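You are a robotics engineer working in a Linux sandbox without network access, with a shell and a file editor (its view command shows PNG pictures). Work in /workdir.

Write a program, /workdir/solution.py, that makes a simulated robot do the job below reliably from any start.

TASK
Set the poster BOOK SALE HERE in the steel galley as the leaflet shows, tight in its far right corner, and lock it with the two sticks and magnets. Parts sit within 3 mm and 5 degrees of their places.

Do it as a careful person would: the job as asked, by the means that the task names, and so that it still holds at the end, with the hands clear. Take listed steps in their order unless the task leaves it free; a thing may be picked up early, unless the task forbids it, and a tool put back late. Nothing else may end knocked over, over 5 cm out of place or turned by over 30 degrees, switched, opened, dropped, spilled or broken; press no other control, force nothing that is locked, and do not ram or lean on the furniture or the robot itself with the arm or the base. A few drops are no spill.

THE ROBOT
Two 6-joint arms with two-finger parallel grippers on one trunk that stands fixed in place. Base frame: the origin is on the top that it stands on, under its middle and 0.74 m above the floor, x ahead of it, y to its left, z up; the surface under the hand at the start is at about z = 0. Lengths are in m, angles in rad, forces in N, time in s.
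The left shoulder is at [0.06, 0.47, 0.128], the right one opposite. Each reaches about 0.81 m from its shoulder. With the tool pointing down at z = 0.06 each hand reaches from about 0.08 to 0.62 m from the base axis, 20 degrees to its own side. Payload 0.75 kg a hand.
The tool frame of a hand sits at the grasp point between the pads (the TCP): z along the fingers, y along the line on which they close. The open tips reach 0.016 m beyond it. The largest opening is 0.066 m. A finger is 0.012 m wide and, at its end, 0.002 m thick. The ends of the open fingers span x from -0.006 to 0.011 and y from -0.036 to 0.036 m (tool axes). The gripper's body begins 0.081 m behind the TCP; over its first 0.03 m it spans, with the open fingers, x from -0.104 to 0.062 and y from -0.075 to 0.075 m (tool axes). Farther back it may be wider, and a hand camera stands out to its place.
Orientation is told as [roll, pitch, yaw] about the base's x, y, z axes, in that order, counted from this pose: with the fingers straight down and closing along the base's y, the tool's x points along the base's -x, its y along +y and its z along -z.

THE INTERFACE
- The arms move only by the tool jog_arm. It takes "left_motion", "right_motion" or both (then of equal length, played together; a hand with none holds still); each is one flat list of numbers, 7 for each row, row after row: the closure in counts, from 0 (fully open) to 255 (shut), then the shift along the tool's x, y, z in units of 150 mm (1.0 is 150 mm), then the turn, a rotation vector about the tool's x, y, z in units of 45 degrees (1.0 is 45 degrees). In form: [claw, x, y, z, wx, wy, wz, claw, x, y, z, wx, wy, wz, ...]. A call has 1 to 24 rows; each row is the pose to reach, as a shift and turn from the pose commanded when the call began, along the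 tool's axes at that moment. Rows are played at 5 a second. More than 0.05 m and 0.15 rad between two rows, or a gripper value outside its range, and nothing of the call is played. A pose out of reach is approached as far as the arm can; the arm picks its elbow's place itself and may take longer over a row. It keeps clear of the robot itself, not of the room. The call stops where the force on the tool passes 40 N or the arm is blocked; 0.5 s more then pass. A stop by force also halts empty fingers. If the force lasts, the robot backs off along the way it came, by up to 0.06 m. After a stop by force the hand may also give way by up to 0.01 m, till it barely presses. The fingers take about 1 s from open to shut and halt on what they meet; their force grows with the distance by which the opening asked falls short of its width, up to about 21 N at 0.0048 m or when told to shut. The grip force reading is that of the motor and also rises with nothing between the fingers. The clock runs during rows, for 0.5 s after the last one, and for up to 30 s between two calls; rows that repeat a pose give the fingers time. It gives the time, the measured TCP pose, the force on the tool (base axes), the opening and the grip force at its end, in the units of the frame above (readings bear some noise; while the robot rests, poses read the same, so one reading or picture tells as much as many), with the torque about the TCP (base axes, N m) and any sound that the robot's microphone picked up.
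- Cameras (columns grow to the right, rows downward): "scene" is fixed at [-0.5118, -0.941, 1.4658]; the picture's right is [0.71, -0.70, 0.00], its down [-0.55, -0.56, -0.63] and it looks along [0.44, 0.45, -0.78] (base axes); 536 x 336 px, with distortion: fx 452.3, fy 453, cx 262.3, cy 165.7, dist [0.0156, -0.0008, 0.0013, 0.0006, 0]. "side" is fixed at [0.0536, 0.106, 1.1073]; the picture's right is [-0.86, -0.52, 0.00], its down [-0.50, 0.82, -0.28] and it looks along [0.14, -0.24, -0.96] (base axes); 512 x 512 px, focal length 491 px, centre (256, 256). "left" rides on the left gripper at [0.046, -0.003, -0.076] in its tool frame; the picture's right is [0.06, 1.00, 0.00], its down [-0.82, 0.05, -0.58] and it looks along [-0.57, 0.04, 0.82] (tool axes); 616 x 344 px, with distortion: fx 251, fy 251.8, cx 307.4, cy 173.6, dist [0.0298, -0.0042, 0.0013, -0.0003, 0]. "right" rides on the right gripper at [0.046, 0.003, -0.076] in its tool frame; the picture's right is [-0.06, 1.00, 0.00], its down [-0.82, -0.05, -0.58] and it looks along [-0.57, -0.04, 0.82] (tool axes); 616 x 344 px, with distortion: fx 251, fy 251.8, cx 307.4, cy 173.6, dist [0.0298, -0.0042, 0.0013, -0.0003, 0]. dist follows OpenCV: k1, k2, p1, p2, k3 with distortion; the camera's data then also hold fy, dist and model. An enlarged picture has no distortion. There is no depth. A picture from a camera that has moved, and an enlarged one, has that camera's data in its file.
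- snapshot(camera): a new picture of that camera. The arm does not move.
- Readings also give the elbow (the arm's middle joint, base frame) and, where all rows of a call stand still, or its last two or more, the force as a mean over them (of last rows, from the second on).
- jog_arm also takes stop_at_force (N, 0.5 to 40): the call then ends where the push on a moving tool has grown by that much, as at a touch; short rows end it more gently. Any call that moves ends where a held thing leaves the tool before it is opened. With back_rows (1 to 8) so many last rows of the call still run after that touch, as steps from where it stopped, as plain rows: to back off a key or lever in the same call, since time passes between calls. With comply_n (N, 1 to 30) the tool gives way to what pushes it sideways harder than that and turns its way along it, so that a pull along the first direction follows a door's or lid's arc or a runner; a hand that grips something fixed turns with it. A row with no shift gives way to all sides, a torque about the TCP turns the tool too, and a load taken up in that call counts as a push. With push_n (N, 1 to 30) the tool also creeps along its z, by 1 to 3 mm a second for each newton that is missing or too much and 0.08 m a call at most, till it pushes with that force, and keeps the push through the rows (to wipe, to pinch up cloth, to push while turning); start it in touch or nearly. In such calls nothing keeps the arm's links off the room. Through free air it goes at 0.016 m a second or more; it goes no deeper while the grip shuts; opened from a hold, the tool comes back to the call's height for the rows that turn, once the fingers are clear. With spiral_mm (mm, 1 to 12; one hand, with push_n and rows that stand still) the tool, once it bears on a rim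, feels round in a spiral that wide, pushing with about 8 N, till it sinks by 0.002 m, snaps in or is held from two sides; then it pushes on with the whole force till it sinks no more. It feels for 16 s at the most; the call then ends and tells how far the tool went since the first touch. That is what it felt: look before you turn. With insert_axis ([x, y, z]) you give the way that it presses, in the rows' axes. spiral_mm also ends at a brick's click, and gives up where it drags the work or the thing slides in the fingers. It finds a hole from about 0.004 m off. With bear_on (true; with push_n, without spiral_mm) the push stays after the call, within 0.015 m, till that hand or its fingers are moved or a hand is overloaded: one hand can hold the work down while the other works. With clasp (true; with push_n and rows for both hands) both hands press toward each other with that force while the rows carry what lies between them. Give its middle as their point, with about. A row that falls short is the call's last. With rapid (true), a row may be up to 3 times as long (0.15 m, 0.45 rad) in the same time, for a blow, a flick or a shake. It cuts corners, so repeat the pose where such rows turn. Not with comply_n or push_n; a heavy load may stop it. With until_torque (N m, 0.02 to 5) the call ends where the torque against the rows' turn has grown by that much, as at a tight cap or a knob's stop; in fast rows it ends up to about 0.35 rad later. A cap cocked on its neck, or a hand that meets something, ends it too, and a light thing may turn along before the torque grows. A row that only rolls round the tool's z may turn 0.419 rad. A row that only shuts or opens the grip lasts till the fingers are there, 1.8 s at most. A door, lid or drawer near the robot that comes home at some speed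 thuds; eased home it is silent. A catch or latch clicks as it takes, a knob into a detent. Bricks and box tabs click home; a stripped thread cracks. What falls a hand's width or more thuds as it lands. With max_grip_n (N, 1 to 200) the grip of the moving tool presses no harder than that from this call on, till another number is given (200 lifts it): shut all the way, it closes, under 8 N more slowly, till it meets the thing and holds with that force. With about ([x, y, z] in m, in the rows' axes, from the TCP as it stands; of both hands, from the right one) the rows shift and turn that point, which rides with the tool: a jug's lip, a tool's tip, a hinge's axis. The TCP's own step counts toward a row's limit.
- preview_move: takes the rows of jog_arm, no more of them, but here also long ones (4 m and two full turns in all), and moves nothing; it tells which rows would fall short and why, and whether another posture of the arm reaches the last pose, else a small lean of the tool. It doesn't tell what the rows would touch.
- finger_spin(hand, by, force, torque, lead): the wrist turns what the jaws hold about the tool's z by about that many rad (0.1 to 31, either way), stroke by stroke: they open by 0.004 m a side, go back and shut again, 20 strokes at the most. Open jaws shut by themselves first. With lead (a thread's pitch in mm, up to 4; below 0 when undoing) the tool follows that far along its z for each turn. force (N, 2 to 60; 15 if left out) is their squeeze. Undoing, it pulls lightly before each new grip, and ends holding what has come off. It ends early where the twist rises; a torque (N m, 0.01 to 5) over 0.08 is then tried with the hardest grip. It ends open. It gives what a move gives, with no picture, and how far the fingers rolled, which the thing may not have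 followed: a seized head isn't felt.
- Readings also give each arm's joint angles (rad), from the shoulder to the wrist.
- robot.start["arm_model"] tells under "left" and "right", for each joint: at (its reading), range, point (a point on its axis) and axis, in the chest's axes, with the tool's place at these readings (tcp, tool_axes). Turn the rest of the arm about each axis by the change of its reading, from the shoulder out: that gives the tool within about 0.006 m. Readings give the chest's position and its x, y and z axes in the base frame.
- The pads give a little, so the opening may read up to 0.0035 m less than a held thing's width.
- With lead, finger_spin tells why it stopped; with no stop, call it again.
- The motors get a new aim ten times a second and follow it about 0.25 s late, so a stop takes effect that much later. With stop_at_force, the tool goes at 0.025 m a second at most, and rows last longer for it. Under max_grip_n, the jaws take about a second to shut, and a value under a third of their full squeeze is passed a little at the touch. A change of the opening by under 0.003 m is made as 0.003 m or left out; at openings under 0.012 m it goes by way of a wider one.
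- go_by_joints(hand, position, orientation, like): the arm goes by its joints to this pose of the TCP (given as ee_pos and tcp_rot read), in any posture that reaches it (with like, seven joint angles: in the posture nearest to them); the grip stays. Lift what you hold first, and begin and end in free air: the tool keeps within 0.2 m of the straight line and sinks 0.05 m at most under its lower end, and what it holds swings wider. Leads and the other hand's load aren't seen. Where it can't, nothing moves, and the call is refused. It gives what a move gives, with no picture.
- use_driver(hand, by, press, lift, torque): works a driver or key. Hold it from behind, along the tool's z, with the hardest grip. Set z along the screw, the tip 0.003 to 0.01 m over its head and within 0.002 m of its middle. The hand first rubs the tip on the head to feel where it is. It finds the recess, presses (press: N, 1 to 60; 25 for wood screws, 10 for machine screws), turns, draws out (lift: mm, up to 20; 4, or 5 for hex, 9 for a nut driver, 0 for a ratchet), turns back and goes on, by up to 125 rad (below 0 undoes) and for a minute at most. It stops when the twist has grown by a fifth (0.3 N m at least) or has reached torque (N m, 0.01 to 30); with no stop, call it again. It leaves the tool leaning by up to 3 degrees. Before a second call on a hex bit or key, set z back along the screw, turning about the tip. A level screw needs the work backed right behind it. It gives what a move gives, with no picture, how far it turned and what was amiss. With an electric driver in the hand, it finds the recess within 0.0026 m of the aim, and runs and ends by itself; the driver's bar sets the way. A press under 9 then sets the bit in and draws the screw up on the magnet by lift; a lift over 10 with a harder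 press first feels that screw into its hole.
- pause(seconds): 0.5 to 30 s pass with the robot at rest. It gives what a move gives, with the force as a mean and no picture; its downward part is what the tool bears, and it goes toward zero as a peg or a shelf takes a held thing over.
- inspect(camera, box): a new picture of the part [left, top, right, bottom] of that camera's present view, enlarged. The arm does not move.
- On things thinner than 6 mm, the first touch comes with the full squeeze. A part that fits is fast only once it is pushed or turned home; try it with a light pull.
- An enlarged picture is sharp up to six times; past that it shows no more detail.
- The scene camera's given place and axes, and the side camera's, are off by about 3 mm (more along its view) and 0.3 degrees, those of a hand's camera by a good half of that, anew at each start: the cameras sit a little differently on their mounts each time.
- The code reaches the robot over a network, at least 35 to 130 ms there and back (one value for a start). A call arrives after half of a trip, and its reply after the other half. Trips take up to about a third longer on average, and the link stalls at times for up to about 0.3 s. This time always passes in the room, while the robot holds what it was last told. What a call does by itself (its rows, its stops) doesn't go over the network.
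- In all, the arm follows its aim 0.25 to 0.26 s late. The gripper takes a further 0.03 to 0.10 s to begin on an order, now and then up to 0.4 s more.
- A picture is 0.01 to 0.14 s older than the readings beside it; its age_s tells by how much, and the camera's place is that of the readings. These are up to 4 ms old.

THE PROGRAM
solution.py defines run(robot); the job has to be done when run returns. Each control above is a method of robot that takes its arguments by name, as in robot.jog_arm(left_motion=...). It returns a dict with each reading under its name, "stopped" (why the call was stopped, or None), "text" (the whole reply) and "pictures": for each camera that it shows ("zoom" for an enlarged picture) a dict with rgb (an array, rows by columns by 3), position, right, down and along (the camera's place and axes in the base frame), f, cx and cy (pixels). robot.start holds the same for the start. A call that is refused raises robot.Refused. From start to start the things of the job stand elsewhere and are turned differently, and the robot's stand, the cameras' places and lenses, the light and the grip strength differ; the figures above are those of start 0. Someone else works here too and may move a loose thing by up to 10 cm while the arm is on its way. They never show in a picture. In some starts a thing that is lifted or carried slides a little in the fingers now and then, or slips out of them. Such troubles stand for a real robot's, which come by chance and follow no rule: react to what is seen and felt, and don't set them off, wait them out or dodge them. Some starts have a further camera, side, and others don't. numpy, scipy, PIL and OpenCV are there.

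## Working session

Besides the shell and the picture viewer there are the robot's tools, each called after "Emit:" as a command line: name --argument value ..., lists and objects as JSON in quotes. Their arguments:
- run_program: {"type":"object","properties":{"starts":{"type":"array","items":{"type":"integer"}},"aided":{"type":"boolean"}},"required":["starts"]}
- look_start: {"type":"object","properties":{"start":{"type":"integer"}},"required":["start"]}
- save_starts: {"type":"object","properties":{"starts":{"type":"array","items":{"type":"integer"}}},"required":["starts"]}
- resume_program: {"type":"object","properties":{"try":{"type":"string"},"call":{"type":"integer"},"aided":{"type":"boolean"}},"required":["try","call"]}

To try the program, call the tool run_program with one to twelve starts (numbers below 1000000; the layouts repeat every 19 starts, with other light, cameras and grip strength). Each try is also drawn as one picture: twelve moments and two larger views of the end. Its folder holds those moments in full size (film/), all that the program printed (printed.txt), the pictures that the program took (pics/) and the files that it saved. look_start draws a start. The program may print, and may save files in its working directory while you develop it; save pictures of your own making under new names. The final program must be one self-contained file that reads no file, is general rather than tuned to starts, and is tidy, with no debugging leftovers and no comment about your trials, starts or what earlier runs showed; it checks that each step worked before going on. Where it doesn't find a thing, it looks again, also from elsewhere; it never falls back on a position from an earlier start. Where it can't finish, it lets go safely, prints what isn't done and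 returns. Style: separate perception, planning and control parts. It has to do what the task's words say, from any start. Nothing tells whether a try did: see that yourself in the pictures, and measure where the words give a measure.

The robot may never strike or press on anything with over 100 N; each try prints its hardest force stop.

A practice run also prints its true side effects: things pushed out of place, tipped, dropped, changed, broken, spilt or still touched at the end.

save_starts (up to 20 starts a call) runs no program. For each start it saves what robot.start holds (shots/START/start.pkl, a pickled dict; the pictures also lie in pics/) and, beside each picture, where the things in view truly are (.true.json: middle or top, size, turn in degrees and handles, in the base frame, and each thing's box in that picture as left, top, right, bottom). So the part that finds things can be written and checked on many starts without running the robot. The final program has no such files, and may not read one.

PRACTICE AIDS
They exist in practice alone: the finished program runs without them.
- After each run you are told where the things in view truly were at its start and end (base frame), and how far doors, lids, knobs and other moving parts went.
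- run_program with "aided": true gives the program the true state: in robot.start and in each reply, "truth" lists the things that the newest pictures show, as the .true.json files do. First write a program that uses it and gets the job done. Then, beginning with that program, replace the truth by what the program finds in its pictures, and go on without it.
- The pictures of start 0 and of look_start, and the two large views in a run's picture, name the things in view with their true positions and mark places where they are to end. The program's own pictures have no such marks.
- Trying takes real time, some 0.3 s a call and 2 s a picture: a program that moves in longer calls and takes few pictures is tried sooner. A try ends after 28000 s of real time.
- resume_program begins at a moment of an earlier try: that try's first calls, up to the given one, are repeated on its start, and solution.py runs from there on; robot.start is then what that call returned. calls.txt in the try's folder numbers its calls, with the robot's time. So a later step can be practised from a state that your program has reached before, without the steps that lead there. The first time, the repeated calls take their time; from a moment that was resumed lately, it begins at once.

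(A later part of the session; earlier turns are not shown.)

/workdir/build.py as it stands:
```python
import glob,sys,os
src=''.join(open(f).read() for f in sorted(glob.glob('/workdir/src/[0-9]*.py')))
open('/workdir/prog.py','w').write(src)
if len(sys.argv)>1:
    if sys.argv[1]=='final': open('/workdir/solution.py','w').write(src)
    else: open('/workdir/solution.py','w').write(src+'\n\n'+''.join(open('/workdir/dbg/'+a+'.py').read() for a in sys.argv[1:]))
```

Emit:
run_program --starts '[143,144,145,146,147,148,149,150,151,152,153,154]'

```text
start 143: the program ran to its end; ended at 1151 s after 597 calls; force stops 0; side effects: none; picture: runs/028_start143/film.png
truly, at the start (base frame, m): letter b block middle [0.116, -0.2, 0.012], turned 69.0 degrees; letter o block middle [0.233, 0.185, 0.021], turned 48.0 degrees; letter o block middle [0.32, -0.289, 0.021], turned -158.0 degrees; letter k block middle [0.174, 0.33, 0.012], turned 46.0 degrees; thin spacing strip middle [0.427, 0.347, 0.017], turned 19.0 degrees; letter s block middle [0.241, -0.257, 0.021], turned 172.0 degrees; letter a block middle [0.3, 0.354, 0.021], turned -85.0 degrees; letter l block middle [0.348, 0.133, 0.021], turned -65.0 degrees; letter e block middle [0.171, 0.091, 0.012], turned 98.0 degrees; thin spacing strip middle [0.448, 0.213, 0.017], turned -149.0 degrees; letter h block middle [0.487, 0.123, 0.021], turned 7.0 degrees; letter e block middle [0.222, -0.446, 0.021], turned 19.0 degrees; letter r block middle [0.198, -0.191, 0.018], turned 56.0 degrees; letter e block middle [0.284, -0.451, 0.021], turned 17.0 degrees; long side stick middle [0.405, -0.245, 0.017], turned -90.0 degrees; short foot stick middle [0.447, -0.312, 0.017], turned 86.0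 degrees
truly, at the end (base frame, m): letter b block middle [0.419, -0.117, 0.025], turned -90.0 degrees; letter o block middle [0.419, -0.057, 0.025], turned -90.0 degrees; letter o block middle [0.419, -0.087, 0.025], turned 90.0 degrees; letter k block middle [0.419, -0.027, 0.025], turned -90.0 degrees; thin spacing strip middle [0.344, -0.072, 0.021], turned -90.0 degrees; letter s block middle [0.369, -0.117, 0.025], turned -90.0 degrees; letter a block middle [0.369, -0.087, 0.025], turned -90.0 degrees; letter l block middle [0.369, -0.057, 0.025], turned -90.0 degrees; letter e block middle [0.319, -0.027, 0.025], turned -90.0 degrees; thin spacing strip middle [0.394, -0.072, 0.021], turned 90.0 degrees; letter h block middle [0.319, -0.117, 0.025], turned -90.0 degrees; letter e block middle [0.369, -0.027, 0.025], turned -90.0 degrees; letter r block middle [0.319, -0.057, 0.025], turned -90.0 degrees; letter e block middle [0.319, -0.087, 0.025], turned -90.0 degrees; long side stick middle [0.369, -0.002, 0.021], turned -180.0 degrees; short foot stick middle [0.288, -0.072, 0.021], turned 90.0 degrees
The poster is set and locked.

start 144: the program ran to its end; ended at 1100 s after 588 calls; force stops 0; side effects: none; picture: runs/028_start144/film.png
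truly, at the start (base frame, m): letter b block middle [0.223, -0.34, 0.021], turned -124.0 degrees; letter o block middle [0.268, 0.389, 0.021], turned 178.0 degrees; letter o block middle [0.306, -0.258, 0.021], turned 0.0 degrees; letter k block middle [0.196, 0.336, 0.017], turned -7.0 degrees; thin spacing strip middle [0.31, 0.405, 0.017], turned -86.0 degrees; letter s block middle [0.18, -0.128, 0.012], turned 2.0 degrees; letter a block middle [0.494, 0.163, 0.021], turned -81.0 degrees; letter l block middle [0.367, 0.378, 0.021], turned 153.0 degrees; letter e block middle [0.229, 0.154, 0.021], turned -66.0 degrees; thin spacing strip middle [0.518, 0.084, 0.016], turned -25.0 degrees; letter h block middle [0.503, 0.31, 0.021], turned -115.0 degrees; letter e block middle [0.222, -0.414, 0.018], turned -140.0 degrees; letter r block middle [0.241, -0.207, 0.021], turned -36.0 degrees; letter e block middle [0.447, -0.369, 0.021], turned -9.0 degrees; long side stick middle [0.405, -0.195, 0.017], turned -90.0 degrees; short foot stick middle [0.46, -0.195, 0.017], turned -90.0 degrees
truly, at the end (base frame, m): letter b block middle [0.419, -0.066, 0.025], turned -90.0 degrees; letter o block middle [0.419, -0.006, 0.025], turned -90.0 degrees; letter o block middle [0.419, -0.036, 0.025], turned -90.0 degrees; letter k block middle [0.419, 0.024, 0.025], turned -90.0 degrees; thin spacing strip middle [0.394, -0.021, 0.021], turned -90.0 degrees; letter s block middle [0.369, -0.066, 0.025], turned -90.0 degrees; letter a block middle [0.369, -0.036, 0.025], turned -90.0 degrees; letter l block middle [0.369, -0.006, 0.025], turned -90.0 degrees; letter e block middle [0.369, 0.024, 0.025], turned -90.0 degrees; thin spacing strip middle [0.344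, -0.021, 0.021], turned -90.0 degrees; letter h block middle [0.319, -0.067, 0.025], turned -90.0 degrees; letter e block middle [0.319, 0.023, 0.025], turned -90.0 degrees; letter r block middle [0.319, -0.007, 0.025], turned -90.0 degrees; letter e block middle [0.319, -0.037, 0.025], turned -90.0 degrees; long side stick middle [0.369, 0.049, 0.021], turned -180.0 degrees; short foot stick middle [0.288, -0.022, 0.021], turned -90.0 degrees
The poster is set and locked.

start 145: the program ran to its end; ended at 1329 s after 699 calls; force stops 0; side effects: none; picture: runs/028_start145/film.png
truly, at the start (base frame, m): letter b block middle [0.226, -0.364, 0.018], turned 53.0 degrees; letter o block middle [0.262, 0.291, 0.021], turned -106.0 degrees; letter o block middle [0.289, -0.283, 0.021], turned -31.0 degrees; letter k block middle [0.165, 0.318, 0.012], turned 177.0 degrees; thin spacing strip middle [0.5, 0.286, 0.017], turned -108.0 degrees; letter s block middle [0.173, -0.089, 0.012], turned 102.0 degrees; letter a block middle [0.518, 0.131, 0.018], turned 157.0 degrees; letter l block middle [0.399, 0.472, 0.021], turned -116.0 degrees; letter e block middle [0.181, 0.213, 0.012], turned 62.0 degrees; thin spacing strip middle [0.45, 0.265, 0.017], turned -90.0 degrees; letter h block middle [0.4, 0.411, 0.021], turned 131.0 degrees; letter e block middle [0.166, 0.015, 0.012], turned 83.0 degrees; letter r block middle [0.234, -0.122, 0.021], turned 2.0 degrees; letter e block middle [0.371, -0.26, 0.021], turned -25.0 degrees; long side stick middle [0.405, -0.145, 0.017], turned -90.0 degrees; short foot stick middle [0.466, -0.26, 0.017], turned -64.0 degrees
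truly, at the end (base frame, m): letter b block middle [0.419, -0.017, 0.025], turned -90.0 degrees; letter o block middle [0.419, 0.013, 0.025], turned 90.0 degrees; letter o block middle [0.419, 0.043, 0.025], turned -90.0 degrees; letter k block middle [0.419, 0.073, 0.025], turned -90.0 degrees; thin spacing strip middle [0.344, 0.028, 0.021], turned 90.0 degrees; letter s block middle [0.369, -0.017, 0.025], turned -90.0 degrees; letter a block middle [0.369, 0.013, 0.025], turned -90.0 degrees; letter l block middle [0.369, 0.043, 0.025], turned -90.0 degrees; letter e block middle [0.319, 0.073, 0.025], turned -90.0 degrees; thin spacing strip middle [0.394, 0.028, 0.021], turned 90.0 degrees; letter h block middle [0.319, -0.017, 0.025], turned -90.0 degrees; letter e block middle [0.369, 0.073, 0.025], turned -90.0 degrees; letter r block middle [0.319, 0.043, 0.025], turned -90.0 degrees; letter e block middle [0.319, 0.013, 0.025], turned -90.0 degrees; long side stick middle [0.37, 0.098, 0.021], turned 180.0 degrees; short foot stick middle [0.288, 0.028, 0.021], turned 90.0 degrees
Setback: stopped in row 11 (left hand): the held thing left the tool; the commanded pose is now the measured one
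Setback: something is in the hand's way
The poster is set and locked.

start 146: the program ran to its end; ended at 1171 s after 608 calls; force stops 0; side effects: none; picture: runs/028_start146/film.png
truly, at the start (base frame, m): letter b block middle [0.191, -0.353, 0.016], turned -10.0 degrees; letter o block middle [0.258, 0.359, 0.021], turned 9.0 degrees; letter o block middle [0.322, -0.315, 0.021], turned -178.0 degrees; letter k block middle [0.169, 0.27, 0.012], turned 80.0 degrees; thin spacing strip middle [0.467, 0.199, 0.017], turned -156.0 degrees; letter s block middle [0.175, -0.281, 0.012], turned -56.0 degrees; letter a block middle [0.508, 0.306, 0.021], turned 15.0 degrees; letter l block middle [0.408, 0.276, 0.021], turned 105.0 degrees; letter e block middle [0.2, 0.12, 0.018], turned 36.0 degrees; thin spacing strip middle [0.496, 0.08, 0.017], turned -64.0 degrees; letter h block middle [0.312, 0.307, 0.021], turned -97.0 degrees; letter e block middle [0.141, -0.069, 0.012], turned 15.0 degrees; letter r block middle [0.266, -0.166, 0.021], turned -94.0 degrees; letter e block middle [0.487, -0.427, 0.021], turned -137.0 degrees; long side stick middle [0.405, -0.245, 0.017], turned -90.0 degrees; short foot stick middle [0.482, -0.226, 0.017], turned -81.0 degrees
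truly, at the end (base frame, m): letter b block middle [0.419, -0.116, 0.025], turned -90.0 degrees; letter o block middle [0.419, -0.056, 0.025], turned 90.0 degrees; letter o block middle [0.419, -0.086, 0.025], turned 90.0 degrees; letter k block middle [0.419, -0.026, 0.025], turned -90.0 degrees; thin spacing strip middle [0.394, -0.071, 0.021], turned 90.0 degrees; letter s block middle [0.369, -0.116, 0.025], turned -90.0 degrees; letter a block middle [0.369, -0.087, 0.025], turned -90.0 degrees; letter l block middle [0.369, -0.057, 0.025], turned -90.0 degrees; letter e block middle [0.319, -0.027, 0.025], turned -90.0 degrees; thin spacing strip middle [0.344, -0.072, 0.021], turned -90.0 degrees; letter h block middle [0.319, -0.117, 0.025], turned -90.0 degrees; letter e block middle [0.319, -0.087, 0.025], turned -90.0 degrees; letter r block middle [0.319, -0.057, 0.025], turned -90.0 degrees; letter e block middle [0.369, -0.027, 0.025], turned -90.0 degrees; long side stick middle [0.37, -0.002, 0.021], turned 0.0 degrees; short foot stick middle [0.288, -0.072, 0.021], turned 90.0 degrees
The poster is set and locked.

start 147: the program ran to its end; ended at 1150 s after 614 calls; force stops 0; side effects: none; picture: runs/028_start147/film.png
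truly, at the start (base frame, m): letter b block middle [0.199, -0.431, 0.018], turned -83.0 degrees; letter o block middle [0.227, 0.363, 0.021], turned 102.0 degrees; letter o block middle [0.444, -0.45, 0.021], turned 113.0 degrees; letter k block middle [0.169, 0.224, 0.012], turned 90.0 degrees; thin spacing strip middle [0.405, 0.165, 0.017], turned -90.0 degrees; letter s block middle [0.255, -0.197, 0.021], turned 165.0 degrees; letter a block middle [0.453, 0.233, 0.021], turned 1.0 degrees; letter l block middle [0.337, 0.206, 0.021], turned 161.0 degrees; letter e block middle [0.2, 0.142, 0.017], turned -2.0 degrees; thin spacing strip middle [0.48, 0.123, 0.017], turned -23.0 degrees; letter h block middle [0.337, 0.104, 0.021], turned 100.0 degrees; letter e block middle [0.191, -0.349, 0.017], turned 45.0 degrees; letter r block middle [0.176, -0.286, 0.012], turned -54.0 degrees; letter e block middle [0.299, -0.26, 0.021], turned -143.0 degrees; long side stick middle [0.405, -0.245, 0.017], turned -90.0 degrees; short foot stick middle [0.46, -0.245, 0.017], turned -90.0 degrees
truly, at the end (base frame, m): letter b block middle [0.419, -0.117, 0.025], turned -90.0 degrees; letter o block middle [0.419, -0.057, 0.025], turned -90.0 degrees; letter o block middle [0.419, -0.087, 0.025], turned -90.0 degrees; letter k block middle [0.419, -0.027, 0.025], turned -90.0 degrees; thin spacing strip middle [0.394, -0.072, 0.021], turned -90.0 degrees; letter s block middle [0.369, -0.117, 0.025], turned -90.0 degrees; letter a block middle [0.369, -0.087, 0.025], turned -90.0 degrees; letter l block middle [0.369, -0.057, 0.025], turned -90.0 degrees; letter e block middle [0.319, -0.027, 0.025], turned -90.0 degrees; thin spacing strip middle [0.344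, -0.072, 0.021], turned -90.0 degrees; letter h block middle [0.319, -0.117, 0.025], turned -90.0 degrees; letter e block middle [0.369, -0.027, 0.025], turned -90.0 degrees; letter r block middle [0.319, -0.057, 0.025], turned -90.0 degrees; letter e block middle [0.319, -0.087, 0.025], turned -90.0 degrees; long side stick middle [0.369, -0.002, 0.021], turned 0.0 degrees; short foot stick middle [0.288, -0.072, 0.021], turned -90.0 degrees
The poster is set and locked.

start 148: the program ran to its end; ended at 1291 s after 665 calls; force stops 0; side effects: none; picture: runs/028_start148/film.png
truly, at the start (base frame, m): letter b block middle [0.25, -0.344, 0.021], turned -170.0 degrees; letter o block middle [0.14, 0.097, 0.012], turned 113.0 degrees; letter o block middle [0.331, -0.35, 0.021], turned 130.0 degrees; letter k block middle [0.171, 0.261, 0.012], turned -140.0 degrees; thin spacing strip middle [0.37, 0.309, 0.017], turned -179.0 degrees; letter s block middle [0.237, -0.275, 0.021], turned 106.0 degrees; letter a block middle [0.333, 0.269, 0.021], turned 4.0 degrees; letter l block middle [0.5, 0.104, 0.021], turned -12.0 degrees; letter e block middle [0.255, 0.121, 0.021], turned -92.0 degrees; thin spacing strip middle [0.514, 0.201, 0.016], turned -147.0 degrees; letter h block middle [0.293, 0.197, 0.021], turned -100.0 degrees; letter e block middle [0.167, -0.351, 0.012], turned -32.0 degrees; letter r block middle [0.194, -0.189, 0.017], turned 154.0 degrees; letter e block middle [0.392, -0.468, 0.017], turned -178.0 degrees; long side stick middle [0.405, -0.245, 0.017], turned -90.0 degrees; short foot stick middle [0.458, -0.274, 0.017], turned 79.0 degrees
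truly, at the end (base frame, m): letter b block middle [0.419, -0.115, 0.025], turned -90.0 degrees; letter o block middle [0.419, -0.055, 0.025], turned 90.0 degrees; letter o block middle [0.419, -0.085, 0.025], turned -90.0 degrees; letter k block middle [0.418, -0.025, 0.025], turned -90.0 degrees; thin spacing strip middle [0.344, -0.071, 0.021], turned 90.0 degrees; letter s block middle [0.369, -0.116, 0.025], turned -90.0 degrees; letter a block middle [0.369, -0.086, 0.025], turned -90.0 degrees; letter l block middle [0.369, -0.056, 0.025], turned -90.0 degrees; letter e block middle [0.319, -0.086, 0.025], turned -90.0 degrees; thin spacing strip middle [0.394, -0.07, 0.021], turned 90.0 degrees; letter h block middle [0.319, -0.116, 0.025], turned -90.0 degrees; letter e block middle [0.318, -0.026, 0.025], turned -90.0 degrees; letter r block middle [0.319, -0.056, 0.025], turned -90.0 degrees; letter e block middle [0.368, -0.026, 0.025], turned -90.0 degrees; long side stick middle [0.369, -0.001, 0.021], turned 0.0 degrees; short foot stick middle [0.288, -0.071, 0.021], turned 90.0 degrees
The poster is set and locked.

start 149: the program ran to its end; ended at 1236 s after 656 calls; force stops 0; side effects: none; picture: runs/028_start149/film.png
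truly, at the start (base frame, m): letter b block middle [0.175, -0.393, 0.012], turned 140.0 degrees; letter o block middle [0.169, 0.299, 0.012], turned 78.0 degrees; letter o block middle [0.441, -0.403, 0.021], turned 88.0 degrees; letter k block middle [0.238, 0.14, 0.021], turned 177.0 degrees; thin spacing strip middle [0.511, 0.272, 0.017], turned -160.0 degrees; letter s block middle [0.266, -0.347, 0.021], turned -97.0 degrees; letter a block middle [0.486, -0.036, 0.021], turned 76.0 degrees; letter l block middle [0.356, 0.086, 0.021], turned 3.0 degrees; letter e block middle [0.173, 0.086, 0.012], turned -83.0 degrees; thin spacing strip middle [0.481, 0.101, 0.017], turned -100.0 degrees; letter h block middle [0.391, 0.33, 0.021], turned 12.0 degrees; letter e block middle [0.188, -0.116, 0.016], turned -155.0 degrees; letter r block middle [0.179, -0.296, 0.012], turned 175.0 degrees; letter e block middle [0.362, -0.526, 0.017], turned -23.0 degrees; long side stick middle [0.425, -0.297, 0.017], turned -92.0 degrees; short foot stick middle [0.487, -0.267, 0.017], turned 74.0 degrees
truly, at the end (base frame, m): letter b block middle [0.419, -0.166, 0.025], turned -90.0 degrees; letter o block middle [0.419, -0.106, 0.025], turned 90.0 degrees; letter o block middle [0.419, -0.136, 0.025], turned 90.0 degrees; letter k block middle [0.419, -0.076, 0.025], turned -90.0 degrees; thin spacing strip middle [0.344, -0.121, 0.021], turned 90.0 degrees; letter s block middle [0.369, -0.166, 0.025], turned -90.0 degrees; letter a block middle [0.369, -0.136, 0.025], turned -90.0 degrees; letter l block middle [0.369, -0.106, 0.025], turned -90.0 degrees; letter e block middle [0.319, -0.076, 0.025], turned -90.0 degrees; thin spacing strip middle [0.394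, -0.121, 0.021], turned -90.0 degrees; letter h block middle [0.319, -0.166, 0.025], turned -90.0 degrees; letter e block middle [0.369, -0.076, 0.025], turned -90.0 degrees; letter r block middle [0.319, -0.106, 0.025], turned -90.0 degrees; letter e block middle [0.319, -0.136, 0.025], turned -90.0 degrees; long side stick middle [0.37, -0.051, 0.021], turned -180.0 degrees; short foot stick middle [0.288, -0.122, 0.021], turned 90.0 degrees
The poster is set and locked.

start 150: the program ran to its end; ended at 1057 s after 566 calls; force stops 0; side effects: none; picture: runs/028_start150/film.png
truly, at the start (base frame, m): letter b block middle [0.174, -0.334, 0.012], turned -10.0 degrees; letter o block middle [0.166, 0.363, 0.012], turned 101.0 degrees; letter o block middle [0.388, -0.348, 0.021], turned -88.0 degrees; letter k block middle [0.175, 0.21, 0.012], turned 53.0 degrees; thin spacing strip middle [0.517, 0.138, 0.016], turned -35.0 degrees; letter s block middle [0.255, -0.254, 0.021], turned -90.0 degrees; letter a block middle [0.333, 0.393, 0.019], turned -52.0 degrees; letter l block middle [0.367, 0.276, 0.021], turned -32.0 degrees; letter e block middle [0.186, 0.128, 0.016], turned -106.0 degrees; thin spacing strip middle [0.494, -0.015, 0.017], turned 72.0 degrees; letter h block middle [0.387, 0.111, 0.021], turned -84.0 degrees; letter e block middle [0.254, -0.397, 0.021], turned -38.0 degrees; letter r block middle [0.175, -0.19, 0.012], turned 115.0 degrees; letter e block middle [0.443, -0.401, 0.021], turned -7.0 degrees; long side stick middle [0.405, -0.245, 0.017], turned -90.0 degrees; short foot stick middle [0.481, -0.157, 0.017], turned 75.0 degrees
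truly, at the end (base frame, m): letter b block middle [0.419, -0.116, 0.025], turned -90.0 degrees; letter o block middle [0.419, -0.056, 0.025], turned -90.0 degrees; letter o block middle [0.419, -0.086, 0.025], turned -90.0 degrees; letter k block middle [0.419, -0.026, 0.025], turned -90.0 degrees; thin spacing strip middle [0.344, -0.072, 0.021], turned -90.0 degrees; letter s block middle [0.369, -0.116, 0.025], turned -90.0 degrees; letter a block middle [0.369, -0.086, 0.025], turned -90.0 degrees; letter l block middle [0.369, -0.056, 0.025], turned -90.0 degrees; letter e block middle [0.319, -0.027, 0.025], turned -90.0 degrees; thin spacing strip middle [0.394, -0.071, 0.021], turned 90.0 degrees; letter h block middle [0.319, -0.117, 0.025], turned -90.0 degrees; letter e block middle [0.319, -0.087, 0.025], turned -90.0 degrees; letter r block middle [0.319, -0.057, 0.025], turned -90.0 degrees; letter e block middle [0.369, -0.026, 0.025], turned -90.0 degrees; long side stick middle [0.37, -0.001, 0.021], turned 0.0 degrees; short foot stick middle [0.288, -0.072, 0.021], turned 90.0 degrees
The poster is set and locked.

start 151: the program ran to its end; ended at 1327 s after 738 calls; force stops 0; side effects: none; picture: runs/028_start151/film.png
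truly, at the start (base frame, m): letter b block middle [0.168, -0.315, 0.012], turned -111.0 degrees; letter o block middle [0.277, 0.348, 0.021], turned -8.0 degrees; letter o block middle [0.358, -0.267, 0.021], turned 107.0 degrees; letter k block middle [0.056, 0.092, 0.012], turned 118.0 degrees; thin spacing strip middle [0.405, 0.165, 0.017], turned -90.0 degrees; letter s block middle [0.192, -0.235, 0.012], turned -6.0 degrees; letter a block middle [0.488, 0.001, 0.021], turned 139.0 degrees; letter l block middle [0.495, 0.293, 0.021], turned -162.0 degrees; letter e block middle [0.182, 0.02, 0.012], turned 146.0 degrees; thin spacing strip middle [0.499, 0.155, 0.017], turned 62.0 degrees; letter h block middle [0.333, 0.121, 0.021], turned -86.0 degrees; letter e block middle [0.132, -0.08, 0.012], turned 50.0 degrees; letter r block middle [0.255, -0.191, 0.021], turned -88.0 degrees; letter e block middle [0.395, -0.365, 0.021], turned 37.0 degrees; long side stick middle [0.405, -0.245, 0.017], turned -90.0 degrees; short foot stick middle [0.48, -0.339, 0.017], turned -69.0 degrees
truly, at the end (base frame, m): letter b block middle [0.418, -0.117, 0.025], turned -90.0 degrees; letter o block middle [0.418, -0.057, 0.025], turned 90.0 degrees; letter o block middle [0.418, -0.087, 0.025], turned -90.0 degrees; letter k block middle [0.418, -0.027, 0.025], turned -90.0 degrees; thin spacing strip middle [0.393, -0.072, 0.021], turned 90.0 degrees; letter s block middle [0.368, -0.117, 0.025], turned -90.0 degrees; letter a block middle [0.368, -0.087, 0.025], turned -90.0 degrees; letter l block middle [0.368, -0.057, 0.025], turned -90.0 degrees; letter e block middle [0.318, -0.087, 0.025], turned -90.0 degrees; thin spacing strip middle [0.343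, -0.072, 0.021], turned 90.0 degrees; letter h block middle [0.318, -0.117, 0.025], turned -90.0 degrees; letter e block middle [0.368, -0.027, 0.025], turned -90.0 degrees; letter r block middle [0.318, -0.057, 0.025], turned -90.0 degrees; letter e block middle [0.318, -0.027, 0.025], turned -90.0 degrees; long side stick middle [0.369, -0.002, 0.021], turned 0.0 degrees; short foot stick middle [0.287, -0.072, 0.021], turned -90.0 degrees
Setback: something is in the hand's way
Setback: something is in the hand's way
Setback: something is in the hand's way
Setback: something is in the hand's way
Setback: something is in the hand's way
Setback: something is in the hand's way
Setback: something is in the hand's way
Setback: something is in the hand's way
Setback: something is in the hand's way
The poster is set and locked.

start 152: the program ran to its end; ended at 1178 s after 657 calls; force stops 0; side effects: none; picture: runs/028_start152/film.png
truly, at the start (base frame, m): letter b block middle [0.213, -0.514, 0.018], turned -48.0 degrees; letter o block middle [0.165, 0.277, 0.012], turned -160.0 degrees; letter o block middle [0.486, -0.431, 0.021], turned 97.0 degrees; letter k block middle [0.255, 0.134, 0.021], turned -93.0 degrees; thin spacing strip middle [0.492, 0.001, 0.017], turned -72.0 degrees; letter s block middle [0.17, -0.23, 0.012], turned 46.0 degrees; letter a block middle [0.397, 0.342, 0.019], turned -168.0 degrees; letter l block middle [0.316, 0.163, 0.021], turned -116.0 degrees; letter e block middle [0.176, 0.031, 0.012], turned -133.0 degrees; thin spacing strip middle [0.449, 0.177, 0.017], turned -172.0 degrees; letter h block middle [0.496, 0.228, 0.021], turned 149.0 degrees; letter e block middle [0.229, -0.432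, 0.021], turned -124.0 degrees; letter r block middle [0.236, -0.23, 0.021], turned 49.0 degrees; letter e block middle [0.379, -0.514, 0.018], turned 84.0 degrees; long side stick middle [0.405, -0.295, 0.017], turned -90.0 degrees; short foot stick middle [0.492, -0.257, 0.017], turned -89.0 degrees
truly, at the end (base frame, m): letter b block middle [0.418, -0.166, 0.025], turned -90.0 degrees; letter o block middle [0.418, -0.106, 0.025], turned 90.0 degrees; letter o block middle [0.418, -0.136, 0.025], turned 90.0 degrees; letter k block middle [0.418, -0.076, 0.025], turned -90.0 degrees; thin spacing strip middle [0.343, -0.121, 0.021], turned -90.0 degrees; letter s block middle [0.368, -0.166, 0.025], turned -90.0 degrees; letter a block middle [0.368, -0.136, 0.025], turned -90.0 degrees; letter l block middle [0.368, -0.106, 0.025], turned -90.0 degrees; letter e block middle [0.318, -0.136, 0.025], turned -90.0 degrees; thin spacing strip middle [0.393, -0.121, 0.021], turned -90.0 degrees; letter h block middle [0.318, -0.166, 0.025], turned -90.0 degrees; letter e block middle [0.318, -0.076, 0.025], turned -90.0 degrees; letter r block middle [0.318, -0.106, 0.025], turned -90.0 degrees; letter e block middle [0.368, -0.076, 0.025], turned -90.0 degrees; long side stick middle [0.369, -0.051, 0.021], turned 0.0 degrees; short foot stick middle [0.287, -0.122, 0.021], turned -90.0 degrees
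The poster is set and locked.

start 153: the program ran to its end; ended at 1174 s after 599 calls; force stops 0; side effects: none; picture: runs/028_start153/film.png
truly, at the start (base frame, m): letter b block middle [0.137, -0.113, 0.012], turned 33.0 degrees; letter o block middle [0.166, 0.276, 0.012], turned 139.0 degrees; letter o block middle [0.339, -0.396, 0.021], turned -25.0 degrees; letter k block middle [0.199, 0.375, 0.018], turned 41.0 degrees; thin spacing strip middle [0.405, 0.165, 0.017], turned -90.0 degrees; letter s block middle [0.256, -0.238, 0.021], turned 22.0 degrees; letter a block middle [0.336, 0.212, 0.021], turned 45.0 degrees; letter l block middle [0.365, 0.36, 0.021], turned -50.0 degrees; letter e block middle [0.238, 0.135, 0.021], turned 75.0 degrees; thin spacing strip middle [0.5, 0.151, 0.017], turned -99.0 degrees; letter h block middle [0.357, 0.273, 0.021], turned 7.0 degrees; letter e block middle [0.186, -0.317, 0.016], turned -107.0 degrees; letter r block middle [0.271, -0.171, 0.021], turned 103.0 degrees; letter e block middle [0.427, -0.416, 0.021], turned 171.0 degrees; long side stick middle [0.405, -0.245, 0.017], turned -90.0 degrees; short foot stick middle [0.46, -0.245, 0.017], turned -90.0 degrees
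truly, at the end (base frame, m): letter b block middle [0.418, -0.117, 0.025], turned -90.0 degrees; letter o block middle [0.418, -0.057, 0.025], turned -90.0 degrees; letter o block middle [0.418, -0.087, 0.025], turned -90.0 degrees; letter k block middle [0.418, -0.027, 0.025], turned -90.0 degrees; thin spacing strip middle [0.393, -0.072, 0.021], turned -90.0 degrees; letter s block middle [0.368, -0.117, 0.025], turned -90.0 degrees; letter a block middle [0.368, -0.087, 0.025], turned -90.0 degrees; letter l block middle [0.368, -0.057, 0.025], turned -90.0 degrees; letter e block middle [0.318, -0.027, 0.025], turned -90.0 degrees; thin spacing strip middle [0.343, -0.072, 0.021], turned -90.0 degrees; letter h block middle [0.318, -0.117, 0.025], turned -90.0 degrees; letter e block middle [0.368, -0.027, 0.025], turned -90.0 degrees; letter r block middle [0.318, -0.057, 0.025], turned -90.0 degrees; letter e block middle [0.318, -0.087, 0.025], turned -90.0 degrees; long side stick middle [0.369, -0.002, 0.021], turned -180.0 degrees; short foot stick middle [0.287, -0.073, 0.021], turned -90.0 degrees
The poster is set and locked.

start 154: the program ran to its end; ended at 1180 s after 620 calls; force stops 0; side effects: none; picture: runs/028_start154/film.png
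truly, at the start (base frame, m): letter b block middle [0.215, -0.276, 0.021], turned 24.0 degrees; letter o block middle [0.217, 0.417, 0.021], turned -180.0 degrees; letter o block middle [0.358, -0.211, 0.021], turned 77.0 degrees; letter k block middle [0.089, 0.213, 0.012], turned 133.0 degrees; thin spacing strip middle [0.383, 0.352, 0.017], turned -160.0 degrees; letter s block middle [0.275, -0.147, 0.021], turned 30.0 degrees; letter a block middle [0.508, 0.233, 0.021], turned 87.0 degrees; letter l block middle [0.514, 0.17, 0.02], turned 123.0 degrees; letter e block middle [0.254, 0.203, 0.021], turned -113.0 degrees; thin spacing strip middle [0.44, 0.433, 0.017], turned 176.0 degrees; letter h block middle [0.325, 0.478, 0.021], turned 91.0 degrees; letter e block middle [0.163, 0.076, 0.012], turned -144.0 degrees; letter r block middle [0.195, -0.101, 0.017], turned 127.0 degrees; letter e block middle [0.463, -0.349, 0.021], turned 154.0 degrees; long side stick middle [0.405, -0.145, 0.017], turned -90.0 degrees; short foot stick middle [0.46, -0.131, 0.017], turned -111.0 degrees
truly, at the end (base frame, m): letter b block middle [0.417, -0.016, 0.025], turned -90.0 degrees; letter o block middle [0.418, 0.014, 0.025], turned -90.0 degrees; letter o block middle [0.418, 0.044, 0.025], turned 90.0 degrees; letter k block middle [0.418, 0.074, 0.025], turned -90.0 degrees; thin spacing strip middle [0.393, 0.029, 0.021], turned 90.0 degrees; letter s block middle [0.367, -0.016, 0.025], turned -90.0 degrees; letter a block middle [0.368, 0.014, 0.025], turned -90.0 degrees; letter l block middle [0.368, 0.044, 0.025], turned -90.0 degrees; letter e block middle [0.368, 0.074, 0.025], turned -90.0 degrees; thin spacing strip middle [0.343, 0.029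, 0.021], turned 90.0 degrees; letter h block middle [0.317, -0.016, 0.025], turned -90.0 degrees; letter e block middle [0.318, 0.014, 0.025], turned -90.0 degrees; letter r block middle [0.318, 0.044, 0.025], turned -90.0 degrees; letter e block middle [0.318, 0.074, 0.025], turned -90.0 degrees; long side stick middle [0.369, 0.099, 0.021], turned 180.0 degrees; short foot stick middle [0.287, 0.028, 0.021], turned -90.0 degrees
The poster is set and locked.
```

```bash
cd /workdir; ls runs/028_start151; ls runs/028_start151/film; ls runs/028_start151/pics | tail -8; head -c 1500 runs/028_start151/calls.txt; cat see.py; cat t36.py
```

```text
calls.txt
film
film.png
pics
printed.txt
solution.py
00_0s.png
01_38s.png
02_100s.png
03_146s.png
04_213s.png
05_297s.png
06_461s.png
07_640s.png
08_840s.png
09_983s.png
10_1150s.png
11_1327s.png
784_right.json
784_right.png
787_right.json
787_right.png
790_right.json
790_right.png
794_left.json
794_left.png
1 1.3 s go_by_joints
2 2.1 s go_by_joints
3 5.7 s jog_arm
4 9.5 s jog_arm
5 9.5 s snapshot
6 11.1 s jog_arm
7 11.2 s snapshot
8 12.8 s jog_arm
9 12.8 s snapshot
10 14.4 s jog_arm
11 14.4 s snapshot
12 16.0 s jog_arm
13 16.1 s snapshot
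14 17.7 s jog_arm
15 17.7 s snapshot
16 19.5 s jog_arm
17 19.6 s snapshot
18 20.9 s jog_arm
19 21.0 s snapshot
20 22.6 s jog_arm
21 22.6 s snapshot
22 25.0 s jog_arm
23 25.1 s snapshot
24 27.1 s jog_arm
25 27.1 s snapshot
26 31.1 s jog_arm
27 31.2 s snapshot
28 33.8 s jog_arm
29 33.8 s snapshot
30 37.9 s jog_arm
31 37.9 s snapshot
32 42.0 s jog_arm
33 45.5 s jog_arm
34 45.6 s snapshot
35 47.2 s jog_arm
36 47.2 s snapshot
37 48.8 s jog_arm
38 48.9 s snapshot
39 50.4 s jog_arm
40 50.5 s snapshot
41 52.2 s jog_arm
42 52.2 s snapshot
43 53.8 s jog_arm
44 53.9 s snapshot
45 55.6 s jog_arm
46 55.7 s snapshot
47 57.1 s jog_arm
48 57.1 s snapshot
49 58.7 s jog_arm
50 58.8 s snapshot
51 61.1 s jog_arm
52 61.2 s snapshot
53 63.8 s jog_arm
54 63.8 s snapshot
55 67.6 s jog_arm
56 67.7 s snapshot
57 70.1 s jog_arm
58 70.1 s snapshot
59 73.7 s jog_arm
60 73.8 s snapshot
61 99.9 s jog_arm
62 103.3 s jog_arm
63 103.3 s snapshot
64 105.4 s jog_arm
65 107.0 s jog_arm
66 108.6 s jog_arm
67 110.4 s jog_arm
68 113.6 s jog_arm
69 113.7 s snapshot
70 115.5 s jog_arm
71 117.0 s jog_arm
72 118.4 s jog_arm
73 120.6 s jog_arm
74 121.5 s jog_arm
75 123.3 s jog_arm
76 124.2 s jog_arm
77 124.3 s snapshot
78 128.8 s jog_arm
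79 128.9 s snapshot
80 130.7 s jog_arm
81 131.8 s jo# see.py rundir n[:x0,y0,x1,y1] ...   env RAW=1 adds the raw crop, S=scale, C=cols
from dv import *
L=load_looks(glob.glob('runs/'+sys.argv[1])[0]); ims=[]; S=float(os.environ.get('S',1.5))
for a in sys.argv[2:]:
    n,*c=a.split(':'); sc,v,extra=redo(L[int(n)]); print(n,occ(sc))
    sc_=int(np.ceil(S)); 
    for bodies in ([[]] if os.environ.get('RAW') else [])+([] if os.environ.get('RAW')=='only' else [[sc.galley,sc.board]+[p for p in sc.parts if v.share_seen(p)>0.05]+extra]):
        im=draw(v,bodies,[sc.chocks()],sc_,tint=not c)
        if c: x0,y0,x1,y1=[int(u)*sc_ for u in c[0].split(',')]; im=im[y0:y1,x0:x1]
        im=cv2.resize(im,None,fx=S/sc_,fy=S/sc_,interpolation=cv2.INTER_AREA); cv2.putText(im,n,(4,16),0,.6,(255,255,0),2); ims.append(im)
mosaic(ims,int(os.environ.get('C',2)),'tmp/a.png')
import pickle,sys,numpy as np
np.set_printoptions(precision=1,suppress=True,linewidth=200)
d=sys.argv[1]; a,b=int(sys.argv[2]),int(sys.argv[3]); h=sys.argv[4]
f=open(d+'/calls.pkl','rb'); pickle.load(f); n=0
while True:
    try: name,kw,c=pickle.load(f)
    except EOFError: break
    n+=1
    if a<=n<=b and isinstance(c,dict) and h+'_ee_pos' in c:
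        print(n,name,np.array(c[h+'_ee_pos'])*1e3,'F',np.array(c[h+'_ft_force']),'T',c[h+'_wrist_torque'],c['text'][:150].replace('\n',' | ') if c['stopped'] else '', [l for l in c['text'].split('\n') if 'sound' in l.lower()])
        if c['stopped']: print(np.array(kw[h+'_motion']).reshape(-1,7)[:,1:4]*150)
```

View /workdir/runs/028_start151/film.png

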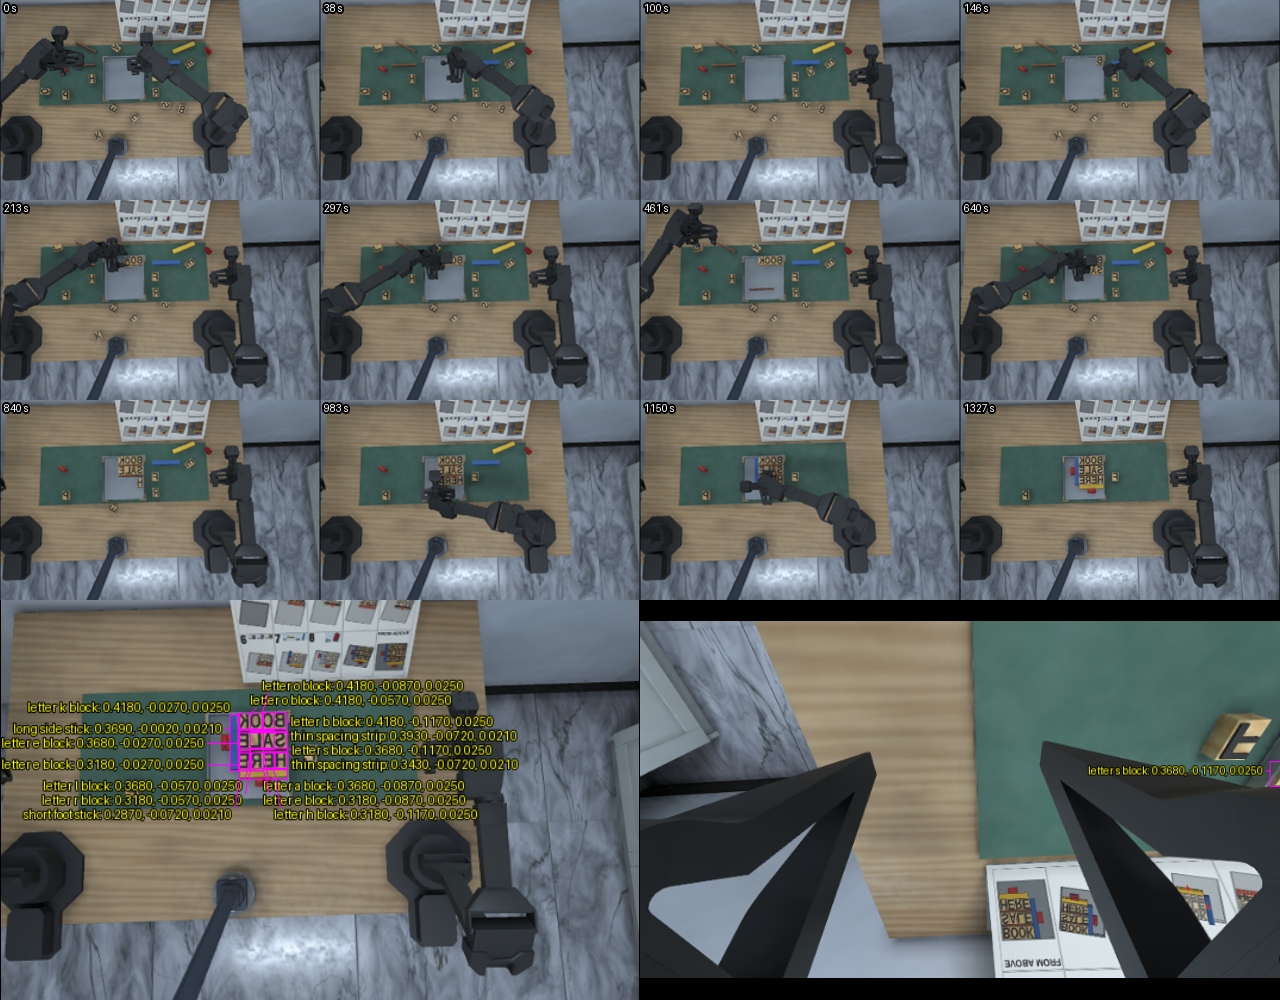

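```bash
cd /workdir && cat > lastpics.py <<'E'
import sys,glob,cv2,numpy as np,os
ims=[]
for d in sorted(glob.glob('runs/'+sys.argv[1]+'_*')):
    f=sorted(glob.glob(d+'/pics/*.png'),key=lambda s:int(os.path.basename(s).split('_')[0]))[-int(sys.argv[2]) if len(sys.argv)>2 else -1]
    im=cv2.imread(f); im=cv2.resize(im,(616,344)); cv2.putText(im,d.split('start')[1],(4,20),0,.7,(255,255,0),2); ims.append(im)
while len(ims)%3: ims.append(ims[0]*0)
cv2.imwrite('tmp/a.png',np.vstack([np.hstack(ims[i:i+3]) for i in range(0,len(ims),3)]))
E
python lastpics.py 028; ls runs/028_start151/pics | wc -l; cat dbg/rec.py | head -80
```

```text
352
import os as _os, pickle as _pk, time as _time, traceback as _tb
np.set_printoptions(precision=1, suppress=True, linewidth=200)
class Recorder:
    def __init__(s, robot):
        s.r=robot; s.Refused=robot.Refused; s.start=robot.start; s.f=open('calls.pkl','wb'); s.n=0; s.npic=0; s.t=0
        _pk.dump({k:v for k,v in robot.start.items() if k!='pictures'}|{'pictures':{c:{k:v for k,v in p.items() if k!='rgb'} for c,p in robot.start['pictures'].items()}},s.f)
    def __getattr__(s, name):
        def call(**kw):
            s.n+=1
            try: r=getattr(s.r,name)(**kw)
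            except s.Refused as e:
                _pk.dump((name,kw,str(e)),s.f); raise
            s.t=r.get('t',s.t)
            c={k:v for k,v in r.items() if k!='pictures'}
            c['pictures']={cam:{k:v for k,v in p.items() if k!='rgb'}|{'sum':int(p['rgb'].sum())} for cam,p in (r.get('pictures') or {}).items()}
            s.npic+=len(c['pictures'])
            _pk.dump((name,kw,c),s.f); s.f.flush()
            return r
        return call
REC=None
LOG=open('log.txt','w') if 'runs' in _os.getcwd() else None
def say(*a):
    print(f'[{REC.n} p{REC.npic} t{REC.t:.0f}]' if REC else '',*a,file=LOG,flush=True)
_run=run
def run(robot):
    global REC
    REC=Recorder(robot); t0=_time.time()
    try: _run(REC)
    except Exception: _tb.print_exc(); print(_tb.format_exc()[-900:])
    print('wall %.0f cpu %.0f calls %d pics %d MB %d'%(_time.time()-t0,_time.process_time(),REC.n,REC.npic,__import__('resource').getrusage(0).ru_maxrss/1024))
_follow=Arm.follow
def follow(s,poses,gap=None,force=None,pace=0.042):
    d=offset(poses[-1],s.pose)
    _follow(s,poses,gap,force,pace)
    say('   follow',s.hand[0],d[:3]*1e3,'to',apply(poses[-1],FINGERTIP)*1e3,'miss',s.miss(poses[-1])*1e3,'rot %.1f'%(norm(offset(poses[-1],s.pose)[3:])/DEG),'F' if force is not None else '','gap %.1f'%(s.gap*1e3))
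Arm.follow=follow
```

View /workdir/tmp/a.png

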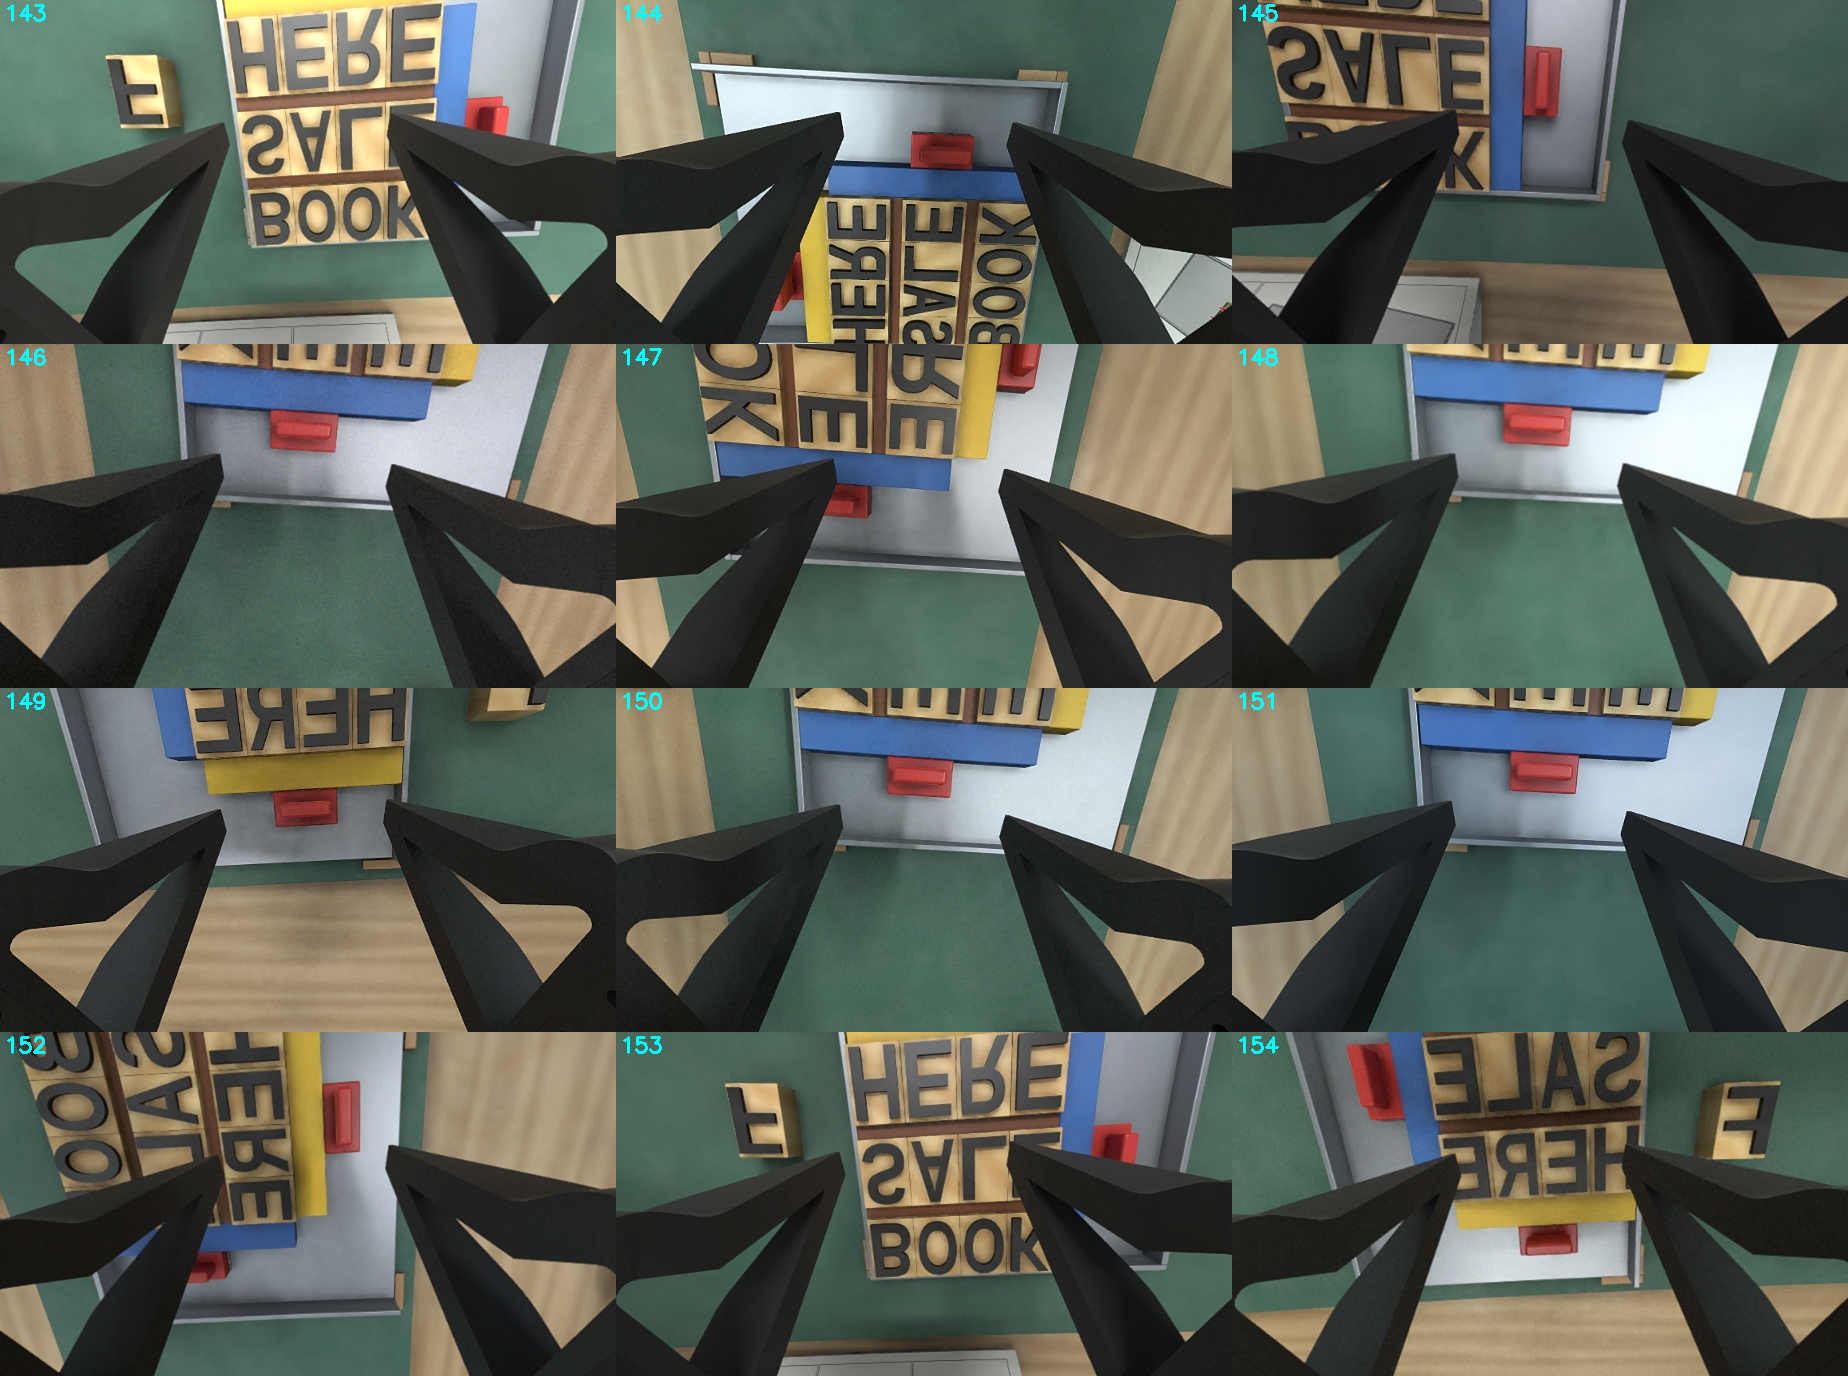

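```bash
cd /workdir
python build.py rec full && python -c "import solution"
```

```text
(no output)
```

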